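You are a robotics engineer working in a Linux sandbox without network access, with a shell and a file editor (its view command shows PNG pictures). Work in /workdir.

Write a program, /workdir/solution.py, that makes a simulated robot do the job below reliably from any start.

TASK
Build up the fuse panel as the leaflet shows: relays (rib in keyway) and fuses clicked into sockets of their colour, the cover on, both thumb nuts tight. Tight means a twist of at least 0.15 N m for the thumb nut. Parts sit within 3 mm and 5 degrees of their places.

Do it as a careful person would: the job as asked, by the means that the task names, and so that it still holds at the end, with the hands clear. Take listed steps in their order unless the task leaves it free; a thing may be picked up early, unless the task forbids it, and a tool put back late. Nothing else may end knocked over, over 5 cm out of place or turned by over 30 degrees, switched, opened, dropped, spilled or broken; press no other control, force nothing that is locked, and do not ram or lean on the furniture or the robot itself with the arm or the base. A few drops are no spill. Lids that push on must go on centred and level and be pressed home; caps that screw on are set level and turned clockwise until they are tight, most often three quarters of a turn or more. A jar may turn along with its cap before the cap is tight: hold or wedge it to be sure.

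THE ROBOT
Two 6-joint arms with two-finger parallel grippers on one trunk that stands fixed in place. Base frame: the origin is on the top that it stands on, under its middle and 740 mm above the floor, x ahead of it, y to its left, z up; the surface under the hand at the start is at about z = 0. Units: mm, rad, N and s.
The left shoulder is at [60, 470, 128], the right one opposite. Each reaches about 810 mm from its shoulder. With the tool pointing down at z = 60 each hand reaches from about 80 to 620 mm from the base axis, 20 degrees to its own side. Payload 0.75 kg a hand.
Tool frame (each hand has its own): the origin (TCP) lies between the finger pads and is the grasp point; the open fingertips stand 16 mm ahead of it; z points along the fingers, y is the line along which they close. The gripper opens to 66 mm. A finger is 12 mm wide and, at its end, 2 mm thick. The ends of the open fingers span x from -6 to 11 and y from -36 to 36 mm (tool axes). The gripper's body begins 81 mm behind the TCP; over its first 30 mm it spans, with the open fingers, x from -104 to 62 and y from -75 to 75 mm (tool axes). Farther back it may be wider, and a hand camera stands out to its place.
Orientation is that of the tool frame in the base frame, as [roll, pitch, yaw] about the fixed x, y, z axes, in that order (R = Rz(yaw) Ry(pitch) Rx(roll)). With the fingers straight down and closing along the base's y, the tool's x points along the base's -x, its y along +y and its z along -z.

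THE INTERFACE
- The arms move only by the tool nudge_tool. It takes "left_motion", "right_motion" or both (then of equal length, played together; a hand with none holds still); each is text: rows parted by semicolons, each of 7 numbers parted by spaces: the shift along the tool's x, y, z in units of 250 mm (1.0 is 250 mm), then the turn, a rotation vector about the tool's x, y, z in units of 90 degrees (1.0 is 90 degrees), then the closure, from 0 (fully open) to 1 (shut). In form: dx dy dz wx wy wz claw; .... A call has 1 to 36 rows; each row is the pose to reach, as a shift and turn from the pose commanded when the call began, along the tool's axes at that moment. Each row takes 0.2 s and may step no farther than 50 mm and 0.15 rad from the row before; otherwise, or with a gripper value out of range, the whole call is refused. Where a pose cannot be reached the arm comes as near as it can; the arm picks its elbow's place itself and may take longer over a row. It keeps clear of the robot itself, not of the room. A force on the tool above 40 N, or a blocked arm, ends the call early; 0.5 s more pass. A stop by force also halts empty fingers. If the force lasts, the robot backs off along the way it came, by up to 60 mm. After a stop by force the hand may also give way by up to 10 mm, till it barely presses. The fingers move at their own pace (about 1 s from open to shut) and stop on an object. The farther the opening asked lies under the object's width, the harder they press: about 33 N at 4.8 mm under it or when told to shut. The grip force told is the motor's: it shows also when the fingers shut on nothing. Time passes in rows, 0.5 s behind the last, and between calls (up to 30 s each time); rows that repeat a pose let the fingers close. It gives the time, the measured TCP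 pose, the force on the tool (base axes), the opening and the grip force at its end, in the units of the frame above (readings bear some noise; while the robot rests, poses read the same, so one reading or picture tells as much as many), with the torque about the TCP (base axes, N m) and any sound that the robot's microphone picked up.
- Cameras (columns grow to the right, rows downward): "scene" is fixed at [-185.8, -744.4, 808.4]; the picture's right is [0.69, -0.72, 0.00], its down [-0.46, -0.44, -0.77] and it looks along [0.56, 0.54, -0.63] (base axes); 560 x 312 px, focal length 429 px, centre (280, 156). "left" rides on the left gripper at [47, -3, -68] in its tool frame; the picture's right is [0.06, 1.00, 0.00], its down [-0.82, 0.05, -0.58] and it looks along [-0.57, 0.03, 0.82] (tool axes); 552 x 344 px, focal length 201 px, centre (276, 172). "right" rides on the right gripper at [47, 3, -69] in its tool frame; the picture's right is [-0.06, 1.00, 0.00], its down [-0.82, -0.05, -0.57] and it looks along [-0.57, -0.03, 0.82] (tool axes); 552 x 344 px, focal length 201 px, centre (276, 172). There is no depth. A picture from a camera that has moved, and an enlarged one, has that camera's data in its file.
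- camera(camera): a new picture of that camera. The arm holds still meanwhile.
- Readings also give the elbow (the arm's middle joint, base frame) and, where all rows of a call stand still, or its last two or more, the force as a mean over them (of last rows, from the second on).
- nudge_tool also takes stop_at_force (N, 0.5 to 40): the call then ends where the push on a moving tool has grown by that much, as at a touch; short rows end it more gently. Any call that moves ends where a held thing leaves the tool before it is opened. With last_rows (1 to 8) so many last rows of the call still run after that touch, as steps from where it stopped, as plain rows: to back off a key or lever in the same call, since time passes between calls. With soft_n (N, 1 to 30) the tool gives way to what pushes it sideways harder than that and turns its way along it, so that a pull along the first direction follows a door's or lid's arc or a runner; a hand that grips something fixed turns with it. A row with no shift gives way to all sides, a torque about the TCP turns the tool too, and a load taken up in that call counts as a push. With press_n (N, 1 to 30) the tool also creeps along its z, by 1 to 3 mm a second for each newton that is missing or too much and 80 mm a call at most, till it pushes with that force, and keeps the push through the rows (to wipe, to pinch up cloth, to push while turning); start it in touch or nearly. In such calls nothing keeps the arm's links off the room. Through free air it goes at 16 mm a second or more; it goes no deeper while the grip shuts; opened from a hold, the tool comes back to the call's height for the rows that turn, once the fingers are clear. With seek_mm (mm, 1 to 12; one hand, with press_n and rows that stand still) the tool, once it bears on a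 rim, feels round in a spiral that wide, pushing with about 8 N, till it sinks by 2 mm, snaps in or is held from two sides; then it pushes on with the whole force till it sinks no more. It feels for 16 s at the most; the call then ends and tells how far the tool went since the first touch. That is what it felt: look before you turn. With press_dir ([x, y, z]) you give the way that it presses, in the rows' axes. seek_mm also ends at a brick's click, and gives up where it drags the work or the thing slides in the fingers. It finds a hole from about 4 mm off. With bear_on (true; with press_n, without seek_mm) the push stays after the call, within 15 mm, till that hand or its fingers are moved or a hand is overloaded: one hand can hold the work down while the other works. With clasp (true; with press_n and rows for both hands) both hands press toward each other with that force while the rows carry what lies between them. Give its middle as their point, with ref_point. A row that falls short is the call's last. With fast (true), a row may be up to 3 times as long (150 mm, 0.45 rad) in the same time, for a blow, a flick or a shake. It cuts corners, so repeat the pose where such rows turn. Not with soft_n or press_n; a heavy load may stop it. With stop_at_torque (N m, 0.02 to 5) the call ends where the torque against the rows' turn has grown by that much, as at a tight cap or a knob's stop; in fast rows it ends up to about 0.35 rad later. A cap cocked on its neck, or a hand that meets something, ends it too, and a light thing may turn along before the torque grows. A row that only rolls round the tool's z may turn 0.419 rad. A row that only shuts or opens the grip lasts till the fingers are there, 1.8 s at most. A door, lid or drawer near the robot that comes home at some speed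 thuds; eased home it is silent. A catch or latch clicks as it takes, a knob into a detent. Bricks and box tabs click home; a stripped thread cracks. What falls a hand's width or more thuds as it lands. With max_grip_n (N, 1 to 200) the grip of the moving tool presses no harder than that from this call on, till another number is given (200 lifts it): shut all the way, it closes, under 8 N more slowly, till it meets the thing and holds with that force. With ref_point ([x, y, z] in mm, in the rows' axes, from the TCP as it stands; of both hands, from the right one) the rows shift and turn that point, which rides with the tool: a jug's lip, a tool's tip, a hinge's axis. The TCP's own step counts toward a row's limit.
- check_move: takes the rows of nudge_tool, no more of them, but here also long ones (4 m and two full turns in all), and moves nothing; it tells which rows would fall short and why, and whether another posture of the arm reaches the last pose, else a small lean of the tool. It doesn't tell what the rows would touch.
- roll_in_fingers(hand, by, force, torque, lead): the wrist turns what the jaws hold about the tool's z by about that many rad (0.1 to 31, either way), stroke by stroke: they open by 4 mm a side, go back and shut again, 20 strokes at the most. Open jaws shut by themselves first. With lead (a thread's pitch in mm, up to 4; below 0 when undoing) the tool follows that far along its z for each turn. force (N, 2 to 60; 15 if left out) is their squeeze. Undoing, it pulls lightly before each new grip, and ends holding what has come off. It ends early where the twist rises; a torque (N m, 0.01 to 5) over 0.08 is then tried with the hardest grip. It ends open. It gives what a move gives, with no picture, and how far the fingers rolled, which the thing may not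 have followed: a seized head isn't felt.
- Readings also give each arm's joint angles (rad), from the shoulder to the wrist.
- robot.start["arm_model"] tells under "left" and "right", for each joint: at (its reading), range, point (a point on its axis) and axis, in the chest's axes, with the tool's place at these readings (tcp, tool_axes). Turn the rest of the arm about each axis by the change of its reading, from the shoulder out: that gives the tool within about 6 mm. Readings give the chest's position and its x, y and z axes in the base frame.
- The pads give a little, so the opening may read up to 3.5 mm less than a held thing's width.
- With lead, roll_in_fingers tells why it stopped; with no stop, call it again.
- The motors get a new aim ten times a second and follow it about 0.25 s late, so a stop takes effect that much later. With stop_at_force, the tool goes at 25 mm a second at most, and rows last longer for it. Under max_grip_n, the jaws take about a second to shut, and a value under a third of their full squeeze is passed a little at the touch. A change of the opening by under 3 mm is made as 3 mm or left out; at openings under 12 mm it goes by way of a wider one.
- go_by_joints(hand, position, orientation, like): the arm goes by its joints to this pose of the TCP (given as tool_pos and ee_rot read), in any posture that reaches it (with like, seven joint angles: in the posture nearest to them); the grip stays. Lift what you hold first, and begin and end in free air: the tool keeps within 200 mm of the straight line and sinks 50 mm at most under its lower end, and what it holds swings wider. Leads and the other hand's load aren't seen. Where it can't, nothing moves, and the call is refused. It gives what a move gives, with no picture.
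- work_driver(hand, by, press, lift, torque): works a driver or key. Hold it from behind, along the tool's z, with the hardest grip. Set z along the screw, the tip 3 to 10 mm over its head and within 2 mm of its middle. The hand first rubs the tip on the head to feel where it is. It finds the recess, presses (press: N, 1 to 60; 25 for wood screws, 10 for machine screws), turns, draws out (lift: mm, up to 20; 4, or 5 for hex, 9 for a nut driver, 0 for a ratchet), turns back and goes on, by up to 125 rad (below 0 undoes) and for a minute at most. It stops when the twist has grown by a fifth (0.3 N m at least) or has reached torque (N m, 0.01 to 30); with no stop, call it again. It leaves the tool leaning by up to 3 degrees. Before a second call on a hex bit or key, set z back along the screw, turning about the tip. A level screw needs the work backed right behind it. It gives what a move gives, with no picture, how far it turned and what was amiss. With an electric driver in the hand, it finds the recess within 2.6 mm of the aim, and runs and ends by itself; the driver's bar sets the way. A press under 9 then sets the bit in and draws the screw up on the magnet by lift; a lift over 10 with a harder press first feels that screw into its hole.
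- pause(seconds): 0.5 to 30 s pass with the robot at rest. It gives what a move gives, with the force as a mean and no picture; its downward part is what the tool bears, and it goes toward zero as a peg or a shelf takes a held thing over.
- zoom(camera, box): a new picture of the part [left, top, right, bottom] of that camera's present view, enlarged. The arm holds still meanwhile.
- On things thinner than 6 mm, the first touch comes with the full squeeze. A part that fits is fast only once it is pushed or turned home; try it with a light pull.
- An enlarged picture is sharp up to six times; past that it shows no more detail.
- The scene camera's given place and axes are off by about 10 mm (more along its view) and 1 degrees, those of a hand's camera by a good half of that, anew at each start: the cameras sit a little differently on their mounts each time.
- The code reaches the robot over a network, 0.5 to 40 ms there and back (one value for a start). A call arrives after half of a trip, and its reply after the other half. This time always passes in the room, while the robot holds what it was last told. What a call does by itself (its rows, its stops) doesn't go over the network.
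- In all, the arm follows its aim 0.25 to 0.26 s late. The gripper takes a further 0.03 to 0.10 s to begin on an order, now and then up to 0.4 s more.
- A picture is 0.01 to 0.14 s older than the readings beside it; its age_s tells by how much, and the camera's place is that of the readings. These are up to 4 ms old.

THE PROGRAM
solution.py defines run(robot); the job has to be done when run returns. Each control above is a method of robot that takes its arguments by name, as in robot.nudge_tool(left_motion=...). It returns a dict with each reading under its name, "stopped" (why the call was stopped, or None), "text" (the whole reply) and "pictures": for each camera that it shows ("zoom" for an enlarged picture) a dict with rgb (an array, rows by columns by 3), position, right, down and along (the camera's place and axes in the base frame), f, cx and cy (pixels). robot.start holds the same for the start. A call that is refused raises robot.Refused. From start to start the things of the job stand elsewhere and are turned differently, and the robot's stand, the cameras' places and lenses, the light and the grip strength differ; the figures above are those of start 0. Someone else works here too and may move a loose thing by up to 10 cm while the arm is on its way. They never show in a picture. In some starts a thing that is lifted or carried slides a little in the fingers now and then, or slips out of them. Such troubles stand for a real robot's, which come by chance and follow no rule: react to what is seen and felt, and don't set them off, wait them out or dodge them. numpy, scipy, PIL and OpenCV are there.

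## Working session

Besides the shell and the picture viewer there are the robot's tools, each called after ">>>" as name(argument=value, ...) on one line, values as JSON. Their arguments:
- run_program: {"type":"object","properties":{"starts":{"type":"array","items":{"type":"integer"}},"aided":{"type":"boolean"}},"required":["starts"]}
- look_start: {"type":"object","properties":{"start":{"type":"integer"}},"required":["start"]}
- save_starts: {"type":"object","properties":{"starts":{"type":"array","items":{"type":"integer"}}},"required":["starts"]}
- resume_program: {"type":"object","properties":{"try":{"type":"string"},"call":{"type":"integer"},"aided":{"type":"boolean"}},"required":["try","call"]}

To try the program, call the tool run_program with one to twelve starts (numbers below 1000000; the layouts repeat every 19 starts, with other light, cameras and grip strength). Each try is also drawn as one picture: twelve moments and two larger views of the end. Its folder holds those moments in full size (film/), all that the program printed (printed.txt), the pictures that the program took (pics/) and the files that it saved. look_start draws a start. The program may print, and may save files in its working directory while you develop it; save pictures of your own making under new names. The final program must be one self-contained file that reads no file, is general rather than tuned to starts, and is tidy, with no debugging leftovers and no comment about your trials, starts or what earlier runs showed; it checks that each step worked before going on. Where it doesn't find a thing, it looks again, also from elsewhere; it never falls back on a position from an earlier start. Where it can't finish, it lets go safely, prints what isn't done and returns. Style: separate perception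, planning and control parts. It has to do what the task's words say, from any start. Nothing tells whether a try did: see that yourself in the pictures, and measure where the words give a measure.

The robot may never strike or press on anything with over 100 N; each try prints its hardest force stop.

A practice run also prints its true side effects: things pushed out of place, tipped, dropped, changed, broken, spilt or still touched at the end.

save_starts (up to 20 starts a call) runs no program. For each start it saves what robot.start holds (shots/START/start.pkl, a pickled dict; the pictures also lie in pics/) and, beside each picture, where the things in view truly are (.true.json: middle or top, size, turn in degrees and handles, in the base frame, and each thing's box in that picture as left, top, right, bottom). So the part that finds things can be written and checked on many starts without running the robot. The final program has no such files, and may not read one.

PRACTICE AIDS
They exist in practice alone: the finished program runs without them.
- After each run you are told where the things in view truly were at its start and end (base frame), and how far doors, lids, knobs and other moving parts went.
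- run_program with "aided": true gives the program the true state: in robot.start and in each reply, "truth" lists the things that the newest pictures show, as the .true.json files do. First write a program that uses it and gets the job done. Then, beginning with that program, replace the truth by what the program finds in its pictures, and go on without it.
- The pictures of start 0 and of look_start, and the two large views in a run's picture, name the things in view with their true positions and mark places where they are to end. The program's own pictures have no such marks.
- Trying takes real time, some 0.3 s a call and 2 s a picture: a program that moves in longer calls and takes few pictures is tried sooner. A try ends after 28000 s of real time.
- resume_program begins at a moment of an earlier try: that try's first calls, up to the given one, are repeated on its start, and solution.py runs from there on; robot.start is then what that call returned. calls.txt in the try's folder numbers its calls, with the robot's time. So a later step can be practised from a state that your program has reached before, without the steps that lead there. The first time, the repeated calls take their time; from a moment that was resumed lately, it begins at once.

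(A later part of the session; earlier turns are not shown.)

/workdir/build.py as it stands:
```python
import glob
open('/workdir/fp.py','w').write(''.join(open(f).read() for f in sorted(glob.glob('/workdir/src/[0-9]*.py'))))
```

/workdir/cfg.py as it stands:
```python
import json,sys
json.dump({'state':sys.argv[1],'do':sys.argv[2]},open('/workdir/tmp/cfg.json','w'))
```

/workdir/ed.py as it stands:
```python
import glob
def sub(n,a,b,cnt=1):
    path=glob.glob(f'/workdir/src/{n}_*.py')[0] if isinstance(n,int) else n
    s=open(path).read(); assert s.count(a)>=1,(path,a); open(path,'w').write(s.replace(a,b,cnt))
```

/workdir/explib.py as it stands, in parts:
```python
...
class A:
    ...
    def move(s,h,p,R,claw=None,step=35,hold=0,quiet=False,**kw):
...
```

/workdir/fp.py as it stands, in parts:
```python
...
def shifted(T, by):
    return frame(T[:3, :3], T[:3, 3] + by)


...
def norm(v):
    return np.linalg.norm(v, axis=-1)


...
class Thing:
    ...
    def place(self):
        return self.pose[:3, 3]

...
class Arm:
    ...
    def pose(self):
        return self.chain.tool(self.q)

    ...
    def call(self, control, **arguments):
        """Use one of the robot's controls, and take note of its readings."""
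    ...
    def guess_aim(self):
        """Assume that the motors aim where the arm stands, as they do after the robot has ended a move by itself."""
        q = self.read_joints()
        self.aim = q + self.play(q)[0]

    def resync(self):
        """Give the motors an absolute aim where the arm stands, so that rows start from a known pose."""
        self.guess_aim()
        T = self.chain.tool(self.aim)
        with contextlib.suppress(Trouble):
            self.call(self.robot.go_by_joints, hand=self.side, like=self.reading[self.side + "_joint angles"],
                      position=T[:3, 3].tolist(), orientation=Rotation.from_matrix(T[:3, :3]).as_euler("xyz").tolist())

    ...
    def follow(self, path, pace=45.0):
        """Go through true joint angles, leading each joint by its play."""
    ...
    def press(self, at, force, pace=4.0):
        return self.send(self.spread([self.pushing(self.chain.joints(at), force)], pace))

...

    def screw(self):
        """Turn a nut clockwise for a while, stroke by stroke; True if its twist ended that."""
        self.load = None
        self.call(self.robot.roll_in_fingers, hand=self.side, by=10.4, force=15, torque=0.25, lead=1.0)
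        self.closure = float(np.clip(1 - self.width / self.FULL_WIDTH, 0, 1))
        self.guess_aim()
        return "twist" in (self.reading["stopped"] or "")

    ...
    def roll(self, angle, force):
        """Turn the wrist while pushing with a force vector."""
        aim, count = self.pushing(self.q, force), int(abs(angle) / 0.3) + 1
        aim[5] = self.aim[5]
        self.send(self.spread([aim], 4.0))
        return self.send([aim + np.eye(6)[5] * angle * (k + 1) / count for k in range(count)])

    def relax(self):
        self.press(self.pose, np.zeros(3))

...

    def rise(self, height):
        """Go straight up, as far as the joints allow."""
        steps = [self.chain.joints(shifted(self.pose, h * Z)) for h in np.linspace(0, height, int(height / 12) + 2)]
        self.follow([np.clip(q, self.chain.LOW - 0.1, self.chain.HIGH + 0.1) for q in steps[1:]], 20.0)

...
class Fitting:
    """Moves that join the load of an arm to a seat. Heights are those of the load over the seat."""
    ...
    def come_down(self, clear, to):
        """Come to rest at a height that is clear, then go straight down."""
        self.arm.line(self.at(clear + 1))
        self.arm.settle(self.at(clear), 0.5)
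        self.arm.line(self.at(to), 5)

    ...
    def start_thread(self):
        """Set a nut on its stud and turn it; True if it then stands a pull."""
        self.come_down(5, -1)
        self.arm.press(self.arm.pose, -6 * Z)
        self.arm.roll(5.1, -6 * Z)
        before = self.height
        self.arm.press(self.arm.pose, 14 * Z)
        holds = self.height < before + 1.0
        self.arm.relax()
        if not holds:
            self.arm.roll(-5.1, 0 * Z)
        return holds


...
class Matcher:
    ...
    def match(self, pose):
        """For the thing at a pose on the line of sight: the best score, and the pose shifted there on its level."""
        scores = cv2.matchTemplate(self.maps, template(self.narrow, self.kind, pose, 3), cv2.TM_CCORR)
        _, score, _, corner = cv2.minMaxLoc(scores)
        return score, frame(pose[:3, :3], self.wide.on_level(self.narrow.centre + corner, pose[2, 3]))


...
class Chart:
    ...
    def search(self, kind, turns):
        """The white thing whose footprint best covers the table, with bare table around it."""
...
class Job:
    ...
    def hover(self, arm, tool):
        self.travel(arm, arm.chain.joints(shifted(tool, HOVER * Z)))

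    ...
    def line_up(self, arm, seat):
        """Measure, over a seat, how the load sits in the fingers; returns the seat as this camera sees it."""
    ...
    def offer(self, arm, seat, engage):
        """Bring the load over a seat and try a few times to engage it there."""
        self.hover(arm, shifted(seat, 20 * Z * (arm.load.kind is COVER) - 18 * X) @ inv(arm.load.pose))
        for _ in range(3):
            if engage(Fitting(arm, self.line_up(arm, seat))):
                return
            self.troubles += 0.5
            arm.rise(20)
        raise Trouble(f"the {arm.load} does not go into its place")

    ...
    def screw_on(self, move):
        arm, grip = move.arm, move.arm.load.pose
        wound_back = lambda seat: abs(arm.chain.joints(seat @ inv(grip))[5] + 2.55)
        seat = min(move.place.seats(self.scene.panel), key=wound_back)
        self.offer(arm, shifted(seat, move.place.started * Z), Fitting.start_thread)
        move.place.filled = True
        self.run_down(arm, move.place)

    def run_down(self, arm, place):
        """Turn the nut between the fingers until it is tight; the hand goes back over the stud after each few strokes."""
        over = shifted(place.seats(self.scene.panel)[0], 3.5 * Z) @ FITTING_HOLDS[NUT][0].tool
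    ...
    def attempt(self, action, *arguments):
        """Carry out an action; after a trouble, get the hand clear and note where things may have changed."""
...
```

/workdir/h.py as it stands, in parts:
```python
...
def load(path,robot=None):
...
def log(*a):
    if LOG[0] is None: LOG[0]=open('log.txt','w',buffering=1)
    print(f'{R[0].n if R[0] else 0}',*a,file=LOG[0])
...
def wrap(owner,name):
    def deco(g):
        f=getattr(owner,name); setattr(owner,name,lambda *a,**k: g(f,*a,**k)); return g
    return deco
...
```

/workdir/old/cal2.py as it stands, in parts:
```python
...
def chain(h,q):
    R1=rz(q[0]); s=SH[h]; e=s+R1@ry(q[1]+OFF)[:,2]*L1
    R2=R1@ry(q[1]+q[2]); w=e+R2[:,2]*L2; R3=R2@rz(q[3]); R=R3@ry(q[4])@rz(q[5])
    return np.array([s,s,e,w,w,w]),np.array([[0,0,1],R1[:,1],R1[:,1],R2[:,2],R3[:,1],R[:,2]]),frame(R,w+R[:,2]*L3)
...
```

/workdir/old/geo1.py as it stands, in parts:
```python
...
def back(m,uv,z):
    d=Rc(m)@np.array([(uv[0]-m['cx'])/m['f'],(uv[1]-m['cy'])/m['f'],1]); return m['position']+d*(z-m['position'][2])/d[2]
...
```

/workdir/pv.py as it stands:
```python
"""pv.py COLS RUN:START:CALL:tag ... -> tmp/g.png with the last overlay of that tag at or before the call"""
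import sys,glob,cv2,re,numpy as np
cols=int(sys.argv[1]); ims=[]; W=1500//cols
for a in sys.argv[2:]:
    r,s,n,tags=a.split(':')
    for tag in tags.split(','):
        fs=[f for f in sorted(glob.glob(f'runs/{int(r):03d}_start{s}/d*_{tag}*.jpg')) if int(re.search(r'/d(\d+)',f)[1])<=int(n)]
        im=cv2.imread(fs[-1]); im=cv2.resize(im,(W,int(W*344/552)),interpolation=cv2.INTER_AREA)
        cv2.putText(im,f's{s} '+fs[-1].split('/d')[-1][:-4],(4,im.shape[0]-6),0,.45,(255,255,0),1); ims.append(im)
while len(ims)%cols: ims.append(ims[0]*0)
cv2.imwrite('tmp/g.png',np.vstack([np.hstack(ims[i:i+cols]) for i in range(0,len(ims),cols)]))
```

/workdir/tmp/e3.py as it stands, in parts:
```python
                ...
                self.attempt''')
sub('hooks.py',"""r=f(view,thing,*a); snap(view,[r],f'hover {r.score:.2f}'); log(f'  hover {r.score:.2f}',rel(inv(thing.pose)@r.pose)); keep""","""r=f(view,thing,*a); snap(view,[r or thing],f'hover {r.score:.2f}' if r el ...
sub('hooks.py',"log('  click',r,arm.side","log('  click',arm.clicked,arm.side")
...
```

```bash
cd /workdir; python3 - <<'E'
import re
for s in (1,3,4,6,8,12):
    L=open(f'runs/033_start{s}/log.txt').read().split('\n')
    for i,l in enumerate(L):
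        if 'start_thread' in l:
            blk=L[i-7:i]; p=[b for b in blk if 'press 6' in b][-1]; r=[b for b in blk if 'roll 5.1' in b][-1]; lab=[b for b in L[i-9:i] if 'labels' in b][-1]
            z=float(re.search(r'z (\S+)',p)[1]); mv=[float(x) for x in re.search(r'moved \[(.*?)\]',p)[1].split()]; F=re.search(r'F \[(.*?)\]',p)[1].split()
            pos=[float(x) for x in re.search(r'\[(.*?)\]',r)[1].split()]
            nxt=[b for b in L[i:i+30] if 'screw True' in b]
            print(s,l.split()[0],l.split()[2],'z0',l.split()[-1],f'pressed {z+mv[2]:.1f} F {F[2]:>5}','rolled',pos,'lag',re.search(r'lag (\S+)',r)[1],lab.split('labels')[1][:26], ('tight '+re.search(r'\[(.*?)\]',nxt[0])[1]) if nxt and 'True' in l else '')
E
python3 pv.py 2 33:8:1376:hand,sight 33:1:1463:hand,sight
```

```text
1 1477 False z0 99.4 pressed 99.0 F   6.8 rolled [271.2, -224.0, 98.7] lag 0.01  18 0.31 [ 0.2  0.  -0.1]  
1 1495 False z0 99.0 pressed 99.0 F   1.5 rolled [268.8, -225.5, 97.6] lag 0.002  23 0.31 [ 0.4 -0.1 -0.2]  
1 1520 False z0 99.0 pressed 99.5 F  -0.4 rolled [268.8, -225.7, 97.6] lag 0.003  18 0.30 [ 0.3  0.1 -0.1]  
1 1568 False z0 100.0 pressed 99.3 F   0.9 rolled [269.3, -225.3, 97.9] lag 0.004  18 0.34 [ 0.3 -0.1 -0.1]  
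1 1593 False z0 100.0 pressed 99.4 F   0.4 rolled [272.2, -224.5, 99.4] lag 0.013  25 0.36 [ 0.1  0.2 -0.1]  
1 1613 False z0 99.6 pressed 98.9 F   5.2 rolled [270.4, -224.9, 98.1] lag 0.007  21 0.39 [ 0.2  0.  -0.1]  
1 1663 False z0 99.9 pressed 99.2 F   1.8 rolled [269.1, -226.0, 98.2] lag 0.004  17 0.30 [ 0.2  0.  -0.1]  
1 1682 False z0 100.0 pressed 100.0 F  -0.4 rolled [268.0, -225.0, 99.8] lag 0.008  26 0.37 [ 0.3  0.  -0.2]  
1 1704 True z0 100.0 pressed 98.9 F   4.1 rolled [269.4, -226.3, 96.7] lag 0.009  20 0.31 [ 0.4  0.1 -0.1]  tight  269.8 -225.6   89.3
1 1766 False z0 99.8 pressed 99.6 F   5.2 rolled [272.7, 20.8, 99.4] lag 0.008  20 0.25 [-0.1  0.  -0. ]  
1 1782 True z0 99.8 pressed 102.6 F   1.3 rolled [269.2, 23.3, 96.1] lag 0.009  30 0.37 [-0.3  0.1 -0.1]  tight 268.2  22.   88.7
3 1272 True z0 98.8 pressed 98.4 F   5.3 rolled [279.1, -173.1, 96.1] lag 0.011  35 0.50 [ 0.6  0.1 -0.1]  tight  279.7 -172.9   87.9
3 1348 False z0 99.2 pressed 99.1 F   6.1 rolled [278.2, 72.5, 99.2] lag 0.005  30 0.60 [ 0.1 -0.3 -0.1]  
3 1366 False z0 99.2 pressed 98.9 F   9.8 rolled [278.0, 73.9, 98.6] lag 0.007  30 0.60 [ 0.2 -0.3 -0.1]  
3 1384 False z0 99.2 pressed 98.9 F   6.3 rolled [277.8, 73.9, 98.5] lag 0.009  32 0.62 [ 0.2 -0.1 -0.1]  
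3 1426 True z0 98.1 pressed 96.0 F   1.3 rolled [280.1, 74.9, 94.1] lag 0.013  33 0.66 [ 0.2 -0.1 -0.1]  tight 294.3  64.5  90.1
4 1506 False z0 98.8 pressed 99.3 F   5.3 rolled [271.2, -171.5, 97.2] lag 0.009  37 0.53 [ 0.8  0.1 -0.2]  
4 1528 False z0 99.2 pressed 99.2 F   1.4 rolled [270.9, -171.4, 97.1] lag 0.007  36 0.51 [ 0.8  0.2 -0.2]  
4 1545 True z0 98.6 pressed 98.6 F   4.5 rolled [270.9, -171.8, 96.1] lag 0.008  36 0.51 [ 0.9  0.2 -0.1]  tight  270.8 -171.8   85.1
4 1612 True z0 97.7 pressed 94.9 F  -0.1 rolled [272.0, 77.5, 92.5] lag 0.01  39 0.67 [-0.2 -0.2 -0. ]  tight 271.   77.1  89.9
6 1346 False z0 98.1 pressed 97.5 F   6.8 rolled [278.1, -224.8, 96.7] lag 0.006  22 0.30 [-0.1  0.1 -0. ]  
6 1363 True z0 97.5 pressed 96.4 F   1.8 rolled [278.2, -225.1, 94.3] lag 0.008  23 0.30 [-0.1  0.1 -0. ]  tight  277.6 -224.4   89.6
6 1420 True z0 100.0 pressed 97.5 F    0. rolled [277.4, 23.0, 95.1] lag 0.01  15 0.17 [ 0.2 -0.1  0.1]  tight 277.7  23.5  97.4
8 1330 True z0 100.5 pressed 99.9 F   4.3 rolled [272.2, 76.1, 96.7] lag 0.007  41 0.67 [-0.3 -0.  -0. ]  tight 270.3  72.7  86.5
8 1390 False z0 99.0 pressed 98.6 F   7.6 rolled [273.3, -171.4, 98.6] lag 0.006  39 0.53 [ 0.1  0.  -0.1]  
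8 1407 False z0 99.4 pressed 98.9 F   7.8 rolled [271.7, -172.0, 97.1] lag 0.005  38 0.49 [-0.3  0.2  0.1]  
8 1432 False z0 99.2 pressed 99.1 F   1.2 rolled [271.5, -173.1, 97.1] lag 0.012  39 0.51 [-0.1  0.1 -0.1]  
8 1475 False z0 98.5 pressed 99.3 F   0.1 rolled [271.8, -172.3, 96.2] lag 0.004  40 0.53 [-0.1  0.  -0.1]  
8 1496 False z0 98.0 pressed 98.0 F   2.2 rolled [271.3, -172.6, 96.5] lag 0.005  39 0.52 [-0.2  0.2 -0. ]  
8 1517 False z0 98.3 pressed 98.6 F   8.4 rolled [271.8, -172.2, 97.1] lag 0.01  40 0.53 [ 0.   0.1 -0.1]  
8 1558 True z0 98.7 pressed 98.7 F   2.5 rolled [272.1, -170.5, 95.6] lag 0.009  39 0.51 [-0.  -0.  -0.1]  tight  272.  -172.2   90.7
12 1949 True z0 99.5 pressed 99.0 F   2.7 rolled [269.3, -176.2, 96.1] lag 0.013  22 0.38 [ 0.4  0.1 -0.1]  tight  268.9 -176.8   88.9
12 2015 True z0 98.0 pressed 97.5 F    4. rolled [269.9, 71.9, 93.9] lag 0.013  40 0.65 [ 0.  -0.2 -0.1]  tight 270.6  71.8  90.3
```

View /workdir/tmp/g.png

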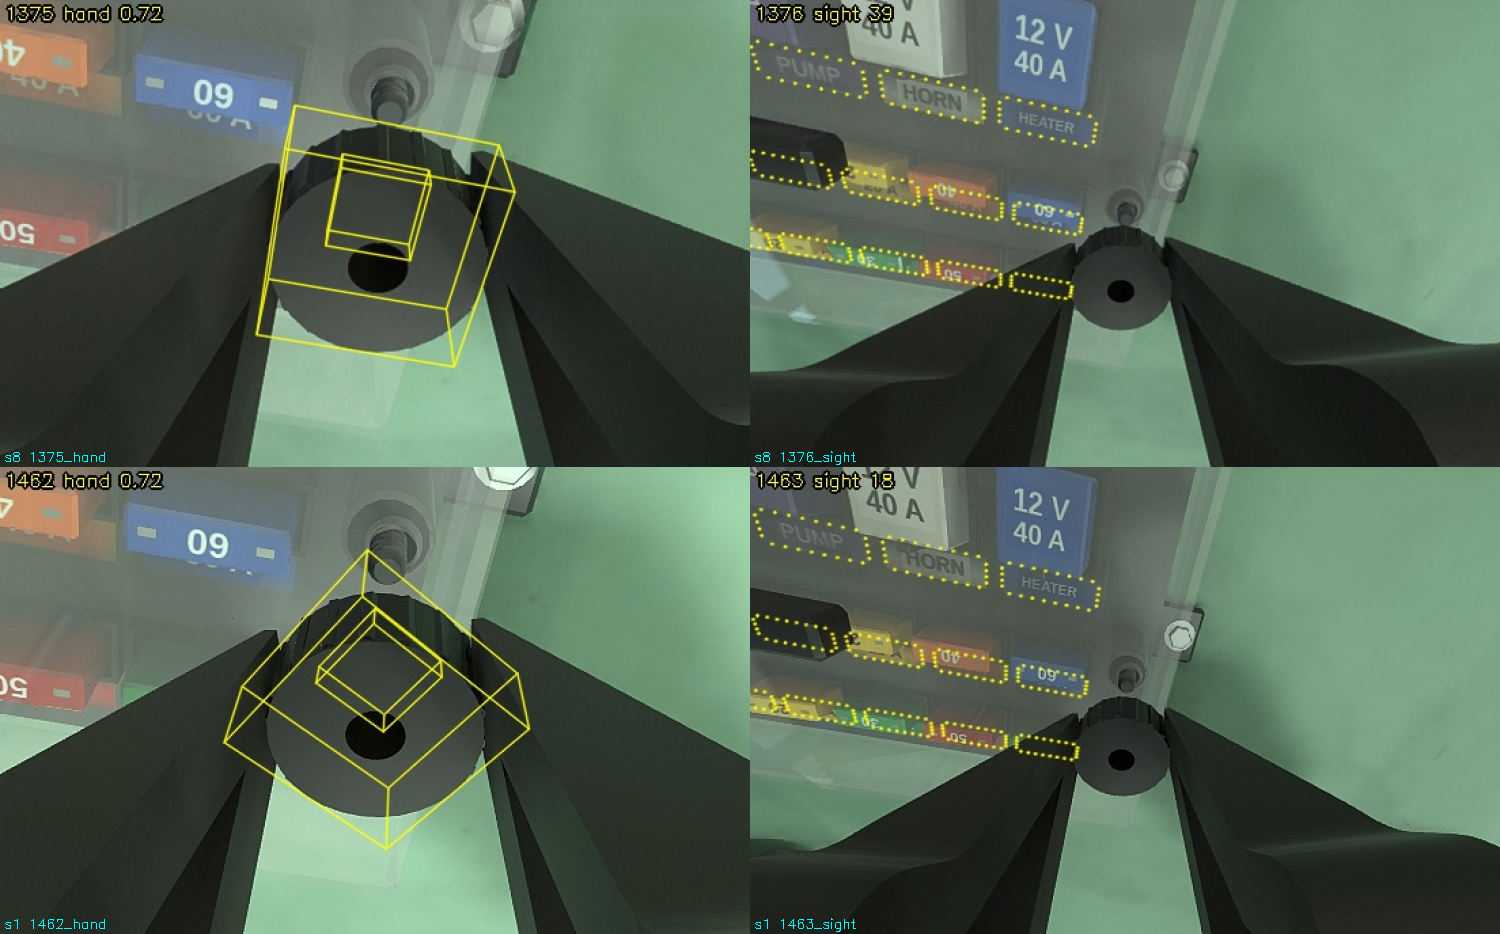

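```bash
cd /workdir; rm -rf runs/033_start{1,3,4,6,8,12}/pics; cat > exp5.py <<'E'
sc=job.scene
for p in sc.places[:17]: p.filled=p.fast=True
sc.things=[t for t in sc.things]
while not sc.steps[3][0].fast: job.attempt(job.advance,sc.steps[3])
def own(s):
    s.come_down(5,-1.5); hs=[s.height]
    for a in (1.0,1.0,3.1): s.arm.roll(a,-9*Z); hs.append(s.height)
    return hs
def seek(s):
    s.come_down(5,-0.5); hs=[s.height]; a=s.arm
    a.call(a.robot.nudge_tool,**{a.side+'_motion':';'.join([f'0 0 0 0 0 0 {a.closure}']*3)},press_n=9,seek_mm=3)
    log('   SEEK',a.reading['text'][:260].replace('\n',' '))
    a.guess_aim(); hs.append(s.height); a.resync(); 
    for an in (1.0,4.1): s.arm.roll(an,-9*Z); hs.append(s.height)
    return hs
def offer(self,arm,seat,engage):
    self.hover(arm, shifted(seat, - 18 * X) @ inv(arm.load.pose))
    for m in (own,seek):
        for off in [(0,0),(1.5,0),(-1.5,0),(0,1.5),(0,-1.5),(2.5,0),(-2.5,0),(0,2.5),(0,-2.5)]:
            st=self.line_up(arm,seat); s=Fitting(arm,shifted(st,[*off,0])); t0=robot.t
            hs=m(s); b=s.height; at=(arm.pose@s.grip)[:3,3]-st[:3,3]
            arm.press(arm.pose,14*Z); holds=s.height<b+1; arm.relax()
            print(m.__name__,off,np.round(hs,1),holds,at.round(1),round(robot.t-t0))
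            arm.roll(-5.1,3*Z*holds); arm.roll(-.25,3*Z*holds); arm.rise(20); arm.resync()
    raise SystemExit('done')
Job.offer=offer
while True: job.attempt(job.advance,sc.steps[4])
E
python3 cfg.py none 'g=dict(globals(),job=job,robot=robot); exec(open("/workdir/exp5.py").read(),g)'
```

```text
(no output)
```

>>> run_program(starts=[1,8])

```text
start 1: the program ran to its end; ended at 1363 s after 1028 calls; force stops 10, the hardest at 73 N; side effects: aux nut is still touched; picture: runs/034_start1/film.png
truly, at the start (base frame, mm): panel cover middle [386.0, -464.0, 29.0], turned 64.0 degrees; blue relay middle [546.0, 242.0, 14.0], turned 168.0 degrees; white relay middle [167.0, 38.0, 14.0], turned -95.0 degrees; purple relay middle [157.0, 273.0, 14.0], turned 84.0 degrees; white relay middle [428.0, 44.0, 14.0], turned -164.0 degrees; blue relay middle [213.0, 362.0, 14.0], turned 36.0 degrees; green blade fuse middle [272.0, 401.0, 5.0], turned -25.0 degrees; yellow blade fuse middle [96.0, -115.0, 5.0], turned -100.0 degrees; red blade fuse middle [398.0, 124.0, 5.0], turned -2.0 degrees; yellow blade fuse middle [138.0, -60.0, 5.0], turned -41.0 degrees; orange blade fuse middle [457.0, 135.0, 5.0], turned 31.0 degrees; blue blade fuse middle [405.0, 203.0, 5.0], turned 84.0 degrees; orange blade fuse middle [354.0, 388.0, 5.0], turned 117.0 degrees; yellow blade fuse middle [285.0, 231.0, 5.0], turned -89.0 degrees; green blade fuse middle [443.0, -69.0, 5.0], turned 22.0 degrees; red blade fuse middle [108.0, 2.0, 5.0], turned 71.0 degrees
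truly, at the end (base frame, mm): panel cover middle [275.0, -100.0, 59.0], turned 90.0 degrees; blue relay middle [546.0, 242.0, 14.0], turned 168.0 degrees; white relay middle [167.0, 38.0, 14.0], turned -95.0 degrees; purple relay middle [157.0, 273.0, 14.0], turned 84.0 degrees; white relay middle [428.0, 44.0, 14.0], turned -164.0 degrees; blue relay middle [213.0, 362.0, 14.0], turned 36.0 degrees; green blade fuse middle [272.0, 401.0, 5.0], turned -25.0 degrees; yellow blade fuse middle [96.0, -115.0, 5.0], turned -100.0 degrees; red blade fuse middle [398.0, 124.0, 5.0], turned -2.0 degrees; yellow blade fuse middle [138.0, -60.0, 5.0], turned -41.0 degrees; orange blade fuse middle [457.0, 135.0, 5.0], turned 31.0 degrees; blue blade fuse middle [405.0, 203.0, 5.0], turned 84.0 degrees; orange blade fuse middle [354.0, 388.0, 5.0], turned 117.0 degrees; blue blade fuse middle [501.0, 385.0, 5.0], turned -123.0 degrees; yellow blade fuse middle [285.0, 231.0, 5.0], turned -89.0 degrees; green blade fuse middle [443.0, -69.0, 5.0], turned 22.0 degrees
own (0, 0) [-0.5 -2.8 -3.2 -3.9] True [-0.3 -0.1 -3.9] 17
own (1.5, 0) [-0.2 -0.2 -0.1 -0.5] False [ 4.  -5.6 -0.5] 13
own (-1.5, 0) [-0.5 -2.1 -3.  -4.1] True [-0.5 -0.5 -4.1] 17
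own (0, 1.5) [-0.2 -0.3 -0.3 -0.3] False [ 3.4 -3.4 -0.3] 17
own (0, -1.5) [ 0.6 -1.  -3.4 -4.4] True [-0.3 -0.2 -4.4] 19
own (2.5, 0) [-0.4 -0.5 -0.6 -3.8] False [ 6.2 -7.  -3.8] 13
own (-2.5, 0) [-0.6 -3.1 -3.4 -4.5] True [-0.2 -0.5 -4.5] 14
own (0, 2.5) [-0.4 -0.3 -0.2 -3.7] False [ 6.2 -7.  -3.7] 15
own (0, -2.5) [-0.5 -2.7 -3.7 -4.4] True [-0.4 -0.3 -4.4] 18
seek (0, 0) [-0.4 -4.8 -5.2 -6.7] True [-0.4  0.1 -6.7] 34
seek (1.5, 0) [ 1.6 -5.5 -6.2 -8.5] True [-0.5  0.2 -8.5] 34
Trouble: the dark thumb nut does not show in the fingers.
Trouble: the arm was held up.
Trouble: the dark thumb nut slipped from the fingers.
own (0, 0) [8.7 8.7 9.2 6.9] False [ 12.4 -12.1   6.9] 14
own (1.5, 0) [ 9.6 10.4 11.   7.1] False [ 21.8 -18.2   7.1] 14
own (-1.5, 0) [11.9 12.2 11.6 11.7] False [-4.4 -8.5 11.7] 14
own (0, 1.5) [13.4 14.5 14.9 10.7] False [ 22.9 -16.1  10.7] 14
own (0, -1.5) [13.6 14.2 11.8  7. ] False [ 21.8 -23.5   7. ] 14
own (2.5, 0) [6.  5.9 5.2 2. ] False [ 22.8 -24.8   2. ] 14
own (-2.5, 0) [8.2 7.7 6.2 3. ] False [ 20.6 -19.4   3. ] 14
own (0, 2.5) [-1.3  0.7  1.8 -4.3] False [ 12.7 -30.5  -4.3] 18
own (0, -2.5) [ 0.5  2.2  3.2 -2.1] False [ 10.8 -29.2  -2.1] 17
seek (0, 0) [ 0.4  0.3  2.2 -3. ] False [ 11.1 -29.   -3. ] 31
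seek (1.5, 0) [ 1.   0.9  2.9 -2.9] False [ 14.1 -29.4  -2.9] 34
seek (-1.5, 0) [ 1.   1.1  2.9 -2.7] False [  9.8 -29.4  -2.7] 30
seek (0, 1.5) [ 1.5  1.5  3.1 -2.1] False [ 13.5 -29.   -2.1] 34
seek (0, -1.5) [ 1.4  1.3  3.1 -2.2] False [ 10.3 -29.4  -2.2] 35
seek (2.5, 0) [ 1.5  1.5  3.4 -2.2] False [ 14.8 -29.5  -2.3] 34
seek (-2.5, 0) [ 1.7  1.7  3.6 -1.6] False [  6.3 -27.6  -1.6] 30
seek (0, 2.5) [ 1.2  1.5  3.1 -2.2] False [ 14.9 -29.6  -2.2] 32
seek (0, -2.5) [ 2.3  2.2  3.7 -1.3] False [ 10.7 -28.8  -1.3] 32
EXIT done
calls 1028 sim 1363 wall 1208 in calls 1104 pics 187

start 8: the program ran to its end; ended at 5341 s after 4353 calls; force stops 1, the hardest at 50 N; side effects: none; picture: runs/034_start8/film.png
truly, at the start (base frame, mm): panel cover middle [386.0, -476.0, 29.0], turned 42.0 degrees; blue relay middle [514.0, 385.0, 14.0], turned 47.0 degrees; white relay middle [425.0, 108.0, 14.0], turned -133.0 degrees; purple relay middle [220.0, 406.0, 14.0], turned -149.0 degrees; white relay middle [311.0, 385.0, 14.0], turned -26.0 degrees; blue relay middle [69.0, 68.0, 14.0], turned 89.0 degrees; green blade fuse middle [395.0, 180.0, 5.0], turned -180.0 degrees; yellow blade fuse middle [285.0, 446.0, 5.0], turned -156.0 degrees; red blade fuse middle [122.0, -120.0, 5.0], turned 33.0 degrees; yellow blade fuse middle [440.0, 233.0, 5.0], turned 144.0 degrees; orange blade fuse middle [523.0, 204.0, 5.0], turned 126.0 degrees; blue blade fuse middle [522.0, 282.0, 5.0], turned 47.0 degrees; orange blade fuse middle [445.0, 17.0, 5.0], turned -156.0 degrees; blue blade fuse middle [413.0, 268.0, 5.0], turned 163.0 degrees; yellow blade fuse middle [440.0, -177.0, 5.0], turned 82.0 degrees; green blade fuse middle [299.0, 124.0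, 6.0], turned -69.0 degrees
truly, at the end (base frame, mm): panel cover middle [274.0, -50.0, 59.0], turned 90.0 degrees; blue relay middle [514.0, 385.0, 14.0], turned 47.0 degrees; white relay middle [425.0, 108.0, 14.0], turned -133.0 degrees; purple relay middle [220.0, 406.0, 14.0], turned -149.0 degrees; white relay middle [311.0, 385.0, 14.0], turned -26.0 degrees; blue relay middle [69.0, 68.0, 14.0], turned 89.0 degrees; green blade fuse middle [395.0, 180.0, 5.0], turned -180.0 degrees; yellow blade fuse middle [285.0, 446.0, 5.0], turned -156.0 degrees; red blade fuse middle [122.0, -120.0, 5.0], turned 33.0 degrees; yellow blade fuse middle [440.0, 233.0, 5.0], turned 144.0 degrees; orange blade fuse middle [523.0, 204.0, 5.0], turned 126.0 degrees; blue blade fuse middle [522.0, 282.0, 5.0], turned 47.0 degrees; orange blade fuse middle [445.0, 17.0, 5.0], turned -156.0 degrees; blue blade fuse middle [413.0, 268.0, 5.0], turned 163.0 degrees; yellow blade fuse middle [440.0, -177.0, 5.0], turned 82.0 degrees; green blade fuse middle [299.0, 124.0, 6.0], turned -69.0 degrees
own (0, 0) [-0.6 -3.4 -3.5 -4.3] True [-0.3 -0.9 -4.3] 14
own (1.5, 0) [-0.1 -0.4  0.1 -0.2] False [ 4.5 -3.8 -0.2] 16
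own (-1.5, 0) [-0.9 -3.4 -3.7 -4.6] True [-0.2 -0.8 -4.6] 16
own (0, 1.5) [-0.2 -0.2 -0.1 -0.1] False [ 3.4 -3.8 -0.1] 17
own (0, -1.5) [-0.8 -3.3 -3.4 -4.6] True [-0.4 -0.6 -4.6] 18
own (2.5, 0) [-0.4 -0.2 -0.2 -0.2] False [ 3.9 -5.5 -0.2] 16
own (-2.5, 0) [-0.5 -0.5 -3.4 -4.5] True [-0.6 -0.8 -4.5] 16
own (0, 2.5) [-0.4 -0.4 -0.3 -0.4] False [ 5.3 -1.9 -0.4] 15
own (0, -2.5) [-0.6 -0.5 -0.5 -0.5] False [-1.1 -3.1 -0.5] 13
seek (0, 0) [-0.  -4.  -4.4 -5.9] True [-0.6 -0.7 -5.9] 30
seek (1.5, 0) [-0.5 -4.9 -5.5 -7.5] True [-0.7  0.2 -7.5] 33
seek (-1.5, 0) [-0.5 -4.  -5.2 -5.1] True [-0.7  5.  -5.1] 35
Trouble: the dark thumb nut slipped from the fingers.
own (0, 0) [0.5 0.5 0.4 0.5] False [-3.8 -3.3  0.5] 18
own (1.5, 0) [ 0.  -3.5 -3.6 -3.9] True [-0.3  0.3 -3.9] 19
own (-1.5, 0) [-0.4 -3.3 -3.8 -4.2] True [-0.3  0.2 -4.2] 20
own (0, 1.5) [-1.4 -3.8 -3.8 -5.3] True [-0.3  0.7 -5.3] 20
own (0, -1.5) [ 0.  -0.2 -0.3 -0.8] False [-0.5  6.3 -0.8] 19
own (2.5, 0) [-0.4 -0.4  0.1 -0.3] False [-2.2  2.9 -0.3] 16
own (-2.5, 0) [-0.4 -0.8 -0.9 -0.9] False [ 1.4  7.2 -0.9] 17
own (0, 2.5) [-1.7 -3.6 -4.5 -7. ] True [-0.1  0.6 -7. ] 18
own (0, -2.5) [-0.1 -0.8 -2.  -7.7] False [ 7.5  8.5 -7.7] 16
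seek (0, 0) [-0.5 -3.8 -4.3 -3.6] True [-5.6  3.2 -3.6] 35
seek (1.5, 0) [-0.1 -3.2 -5.7 -5.6] True [-10.7   5.1  -5.6] 30
Trouble: the dark thumb nut slipped from the fingers.
EXIT WALL LIMIT
calls 4353 sim 5341 wall 4808 in calls 2983 pics 1462
```

```bash
cd /workdir; rm -rf runs/034_start*/pics; grep -n SEEK runs/034_start8/log.txt | cut -c1-330; n=$(grep -n SEEK runs/034_start8/log.txt | sed -n 2p | cut -d: -f1); sed -n "$((n-3)),+26p" runs/034_start8/log.txt | cut -c1-150; grep -c slipped runs/03[03]*/log.txt | tr '\n' ' '
```

```text
122:465    SEEK time_s: 530.9 left_tool_pos: [274.0, 520.7, 333.4] left_ee_rot: [-3.1, 0.284, -2.829] left_wrist_force: [0.6, -0.3, 0.3] left_mean force: [-0.01, 0.02, -0.05] left_ft_torque: [0.0, 0.01, -0.01] left_width: 65.9 left_grasp_force: 0.1 left_joint angles: [-0.257,
132:493    SEEK time_s: 575.5 left_tool_pos: [274.0, 520.7, 333.4] left_ee_rot: [-3.1, 0.284, -2.829] left_wrist_force: [-0.1, 0.7, 0.7] left_mean force: [0.0, -0.08, -0.04] left_ft_torque: [0.0, 0.01, 0.04] left_width: 65.9 left_grasp_force: 0.0 left_joint angles: [-0.258, -
142:522    SEEK time_s: 621.0 left_tool_pos: [274.0, 520.7, 333.4] left_ee_rot: [-3.1, 0.284, -2.829] left_wrist_force: [-0.6, 0.1, 0.0] left_mean force: [0.0, -0.09, -0.01] left_ft_torque: [-0.02, 0.0, 0.02] left_width: 65.9 left_grasp_force: 0.1 left_joint angles: [-0.257, 
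258:843    SEEK time_s: 1005.7 left_tool_pos: [273.6, 72.0, 91.6] left_ee_rot: [3.11, -0.325, -1.485] left_wrist_force: [-3.0, -1.5, 10.1] left_mean force: [-2.22, 0.85, 9.31] left_ft_torque: [0.05, 0.16, -0.07] left_width: 22.3 left_grasp_force: 23.0 left_joint angles: [1.0,
271:868    SEEK time_s: 1046.5 left_tool_pos: [272.9, 67.8, 93.1] left_ee_rot: [3.119, -0.282, -1.48] left_wrist_force: [0.5, -1.3, 10.8] left_mean force: [-0.24, 0.67, 9.19] left_ft_torque: [0.11, 0.02, -0.14] left_width: 22.5 left_grasp_force: 22.6 left_joint angles: [1.021
484   hand 0.66 [-0.  -0.5  1.7] [-2.1 -0.6  0. ]
485   labels 60 0.78 [-0.2  0.2 -0. ] [ 0. -0.  0.]
491    settle x5 [-0.6 -0.1  0.4] F [ 0.4  0.5 -2.7]
493    SEEK time_s: 575.5 left_tool_pos: [274.0, 520.7, 333.4] left_ee_rot: [-3.1, 0.284, -2.829] left_wrist_force: [-0.1, 0.7, 0.7] left_mean force: 
496    roll 1.0 [ 271.7 -172.9   88.9] q5 -1.405 lag 0.011 [-0.15, 0.04, 0.04] 22.5
498    roll 4.1 [ 271.2 -170.9   87. ] q5 2.696 lag 0.01 [-0.09, 0.01, 0.0] 22.5
499    press 14 z 87.0 moved [ 0.  -0.1  0.1] F [ -0.6  -1.6 -19.4] w 22.5
500    press 0 z 87.1 moved [ 0.3 -0.2 -0. ] F [-0.1  0.  -4.7] w 22.5
502    roll -5.1 [ 272.1 -172.1   87.2] q5 -2.392 lag -0.01 [0.2, 0.02, 0.01] 22.3
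504    roll -0.25 [ 272.4 -171.9   87.6] q5 -2.65 lag -0.002 [-0.03, 0.04, 0.0] 22.3
512   hand 0.72 [ 0.3 -0.4  3.7] [-1.8 -0.5 -0. ]
513   labels 60 0.75 [-0.2  0.6  0.1] [-0. -0. -0.]
520    settle x6 [-0.4 -0.1 -0.2] F [ 2.1  3.9 -0.1]
522    SEEK time_s: 621.0 left_tool_pos: [274.0, 520.7, 333.4] left_ee_rot: [-3.1, 0.284, -2.829] left_wrist_force: [-0.6, 0.1, 0.0] left_mean force: 
525    roll 1.0 [ 271.4 -172.3   85.7] q5 -1.399 lag 0.007 [0.01, -0.04, -0.01] 21.6
527    roll 4.1 [ 271.3 -165.5   85.7] q5 2.691 lag 0.017 [-0.16, -0.24, 0.05] 21.4
528    press 14 z 85.7 moved [ 0.5 -0.1  0.2] F [ -2.2  -5.1 -14.2] w 21.4
529    press 0 z 85.9 moved [ 0.  0. -0.] F [-0.8 -0.8 -3.7] w 21.4
531    STOP nudge_tool stopped in row 9 (right hand): the force on the tool passed its limit at 50 N (the readings are from after the stop); the comma
531    roll -5.1 [ 255.5 -174.8   84.1] q5 0.869 lag 0.0 [-0.26, 0.09, 0.01] 12.4
533    STOP nudge_tool stopped in row 1 (right hand): the held thing left the tool; the commanded pose is now the measured one
533   TROUBLE the dark thumb nut slipped from the fingers [ 251.03 -176.67   83.67]
534 == advance sim 638 wall 447
539   update 3.1s [] missing ['dark thumb nut']
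544   update 10.3s ['grf 0.82 [143  30   4]', 'blr 0.65 [68 64 14]'] missing ['dark thumb nut']
549   update 9.5s ['orf 0.86 [438  25   4]', 'whr 0.83 [425 114  14]', 'dat 0.82 [380  11  10]', 'ref 0.79 [ 122 -124    4]', 'orf 0.69 [523 210   4]'
554   update 9.0s ['orf 0.87 [439  24   4]', 'whr 0.84 [425 114  14]', 'dat 0.82 [380  11  10]', 'ref 0.75 [ 122 -124    4]', 'yef 0.60 [440 239   5]'
runs/030_start0/log.txt:0 runs/030_start1/log.txt:0 runs/030_start2/log.txt:0 runs/030_start3/log.txt:0 runs/030_start4/log.txt:0 runs/030_start5/log.txt:0 runs/030_start6/log.txt:0 runs/030_start7/log.txt:0 runs/033_start1/log.txt:0 runs/033_start12/log.txt:1 runs/033_start15/log.txt:0 runs/033_start3/log.txt:0 runs/033_start4/log.txt:0 runs/033_start6/log.txt:0 runs/033_start8/log.txt:0 runs/033_start9/log.txt:0 
```

```bash
cd /workdir; grep -c "left the tool" runs/03[03]*/log.txt | tr '\n' ' '; echo; grep -c "thud" runs/03[03]*/log.txt | tr '\n' ' '; echo; python3 - <<'E'
import re,glob,numpy as np
for f in sorted(glob.glob('runs/033*/log.txt')):
    out=[]
    for l in open(f):
        m=re.match(r'(\d+)   hand (\S+) \[(.*?)\] \[(.*?)\]',l)
        if m:
            a,b=(np.array(m[k].split(),float) for k in (3,4))
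            if np.linalg.norm(a)>3 or np.linalg.norm(b)>5: out.append(f'{m[1]} {m[2]} {a} {b}')
    print(f[5:-8],out)
E
grep -h "TROUBLE" runs/033_start[13468]/log.txt | cut -c1-120;  grep -n -B12 -m3 "TROUBLE the fingers missed" runs/033_start4/log.txt | cut -c1-150
```

```text
runs/030_start0/log.txt:0 runs/030_start1/log.txt:0 runs/030_start2/log.txt:0 runs/030_start3/log.txt:0 runs/030_start4/log.txt:0 runs/030_start5/log.txt:0 runs/030_start6/log.txt:0 runs/030_start7/log.txt:0 runs/033_start1/log.txt:0 runs/033_start12/log.txt:1 runs/033_start15/log.txt:0 runs/033_start3/log.txt:0 runs/033_start4/log.txt:0 runs/033_start6/log.txt:0 runs/033_start8/log.txt:0 runs/033_start9/log.txt:0 
runs/030_start0/log.txt:0 runs/030_start1/log.txt:0 runs/030_start2/log.txt:0 runs/030_start3/log.txt:0 runs/030_start4/log.txt:0 runs/030_start5/log.txt:0 runs/030_start6/log.txt:0 runs/030_start7/log.txt:0 runs/033_start1/log.txt:0 runs/033_start12/log.txt:0 runs/033_start15/log.txt:0 runs/033_start3/log.txt:0 runs/033_start4/log.txt:0 runs/033_start6/log.txt:0 runs/033_start8/log.txt:0 runs/033_start9/log.txt:0 
033_start1 []
033_start12 ['343 0.62 [ 2.4 -1.6  1.7] [0. 0. 0.]', '401 0.58 [ 2.4 -1.9 -1.9] [-1.6  0.   0. ]', '468 0.56 [ 2.1  2.2 -0.4] [1.9 0.  0. ]']
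033_start15 ['621 0.80 [ 2.3  0.  -3.8] [0.  0.4 0. ]']
033_start3 []
033_start4 ['479 0.72 [ 0.1 -8.2 -1.3] [-22.8   0.    0. ]']
033_start6 []
033_start8 []
033_start9 []
1521   TROUBLE the dark thumb nut does not go into its place
1614   TROUBLE the dark thumb nut does not go into its place
1385   TROUBLE the dark thumb nut does not go into its place
1243   TROUBLE the fingers missed the blue fuse [609.59 201.92   4.49]
1260   TROUBLE the fingers missed the blue fuse [603.06 188.91   0.86]
1275   TROUBLE the fingers missed the blue fuse [596.49 184.83   4.48]
1271   TROUBLE the dark cover does not lie as expected [ 425.55 -479.43   47.  ]
1433   TROUBLE the dark thumb nut does not go into its place
1518   TROUBLE the dark thumb nut does not go into its place
528-1227    heard snap nudge_tool
529-1227    press 33 z 72.0 moved [-1.6 -0.1 -1.2] F [ 1.4  3.7 28.5] w 0.0
530-1228    press 0 z 70.7 moved [0.4 0.1 0. ] F [-0.4 -1.  -0.4] w 0.0
531-1228   click True right lean 0.0 off [-1.2  0.  -6.7]
532-1229 == advance sim 1641 wall 1313
533-1235   update 0.8s ['blf 0.81 [611 201   4]'] missing []
534-1235 == advance sim 1651 wall 1319
535-1235  take blue fuse [611. 201.   4.] left cost 2.0 open 48 tilt 20 -> [410.  40.   4.]
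536-1239   hover 0.41 dz -0.0 [ 0.   1.4 -0.4] [-0.7 -0.1  0. ]
537-1240    settle x0 [-0.3  1.  -0.6] F [1.3 0.7 1.5]
538-1241    settle x0 [-0.3  0.2  0. ] F [-1.3  0.4  1.3]
539-1242    shut 20.2
540:1243   TROUBLE the fingers missed the blue fuse [609.59 201.92   4.49]
541-1244 == advance sim 1668 wall 1331
542-1248   update 1.3s ['blf 0.86 [603 189   4]'] missing []
543-1248 == advance sim 1675 wall 1336
544-1248  take blue fuse [603. 189.   4.] left cost 2.6 open 48 tilt 38 -> [130. 200.   4.]
545-1252   hover 0.79 dz -3.6 [ 3.6 -0.2 -0.5] [-0.7  0.   0. ]
546-1254    settle x1 [-0.3  0.2 -1.2] F [0.6 0.3 0.8]
547-1258    settle x3 [ 0.5 -0.5  0.6] F [-1.3  0.2 -1. ]
548-1259    shut 20.2
549:1260   TROUBLE the fingers missed the blue fuse [603.06 188.91   0.86]
550-1261 == advance sim 1694 wall 1350
551-1265   update 1.2s ['blf 0.89 [600 183   4]'] missing []
552-1265 == advance sim 1698 wall 1353
553-1265  take blue fuse [600. 183.   4.] left cost 2.8 open 48 tilt 38 -> [130. 140.   4.]
554-1269   hover 0.62 dz -0.0 [ 0.   3.7 -1. ] [-4.7 -0.   0. ]
555-1270    settle x0 [ 0.  -0.2  0. ] F [ 0.5 -0.5  0.9]
556-1273    settle x2 [-0.3 -0.1 -0.6] F [ 2.8 -1.9 -0.9]
557-1274    shut 20.2
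558:1275   TROUBLE the fingers missed the blue fuse [596.49 184.83   4.48]
```

```bash
cd /workdir; python3 - <<'E'
from ed import sub
sub(3,'''    def screw(self):''','''    def seek(self, force):
        """Feel round for a hole under the load, and push it in."""
        still = ";".join([f"0 0 0 0 0 0 {self.closure}"] * 3)
        self.call(self.robot.nudge_tool, press_n=force, seek_mm=3, **{self.side + "_motion": still})
        self.resync()

    def screw(self):''')
sub(3,'''        self.come_down(5, -1)
        self.arm.press(self.arm.pose, -6 * Z)
        self.arm.roll(5.1, -6 * Z)
''','''        self.come_down(5, -0.5)
        self.arm.seek(9)
        for angle in (1.0, 4.1):
            self.arm.roll(angle, -9 * Z)
''')
sub(3,'''    def rise(self, height):
        """Go straight up, as far as the joints allow."""''','''    def rise(self, height, pace=20.0):
        """Go straight up, as far as the joints allow; False if the hand was held back."""''')
sub(3,"        self.follow([np.clip(q, self.chain.LOW - 0.1, self.chain.HIGH + 0.1) for q in steps[1:]], 20.0)","        return self.follow([np.clip(q, self.chain.LOW - 0.1, self.chain.HIGH + 0.1) for q in steps[1:]], pace)")
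sub(8,'''        """Bring the load over a seat and try a few times to engage it there."""''','''        """Bring the load over a seat and try a few times to engage it there. What cannot be lifted off again is engaged."""''')
sub(8,'''            if engage(Fitting(arm, self.line_up(arm, seat))):
                return
            self.troubles += 0.5
            arm.rise(20)
''','''            if engage(Fitting(arm, self.line_up(arm, seat))) or not arm.rise(20, 4.0):
                return
            self.troubles += 0.5
''')
sub(8,'''        self.offer(arm, shifted(seat, move.place.started * Z), Fitting.start_thread)
        move.place.filled = True
''','''        try:
            self.offer(arm, shifted(seat, move.place.started * Z), Fitting.start_thread)
        finally:
            move.place.filled = arm.load is None  # a nut that has left the fingers may sit on the stud
        move.place.filled = True
''')
import re
s=open('hooks.py').read()
s+='''    @wrap(Arm,'seek')
    def _(f,arm,*a):
        p=arm.pose; f(arm,*a); log('   seek moved',(arm.pose-p)[:3,3].round(1))
'''
open('hooks.py','w').write(s)
E
python3 build.py; python3 cfg.py none 'job.build(); job.finish()'; rm -rf runs/028* runs/029* runs/032* runs/034* runs/033*/pics
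```

```text
(no output)
```

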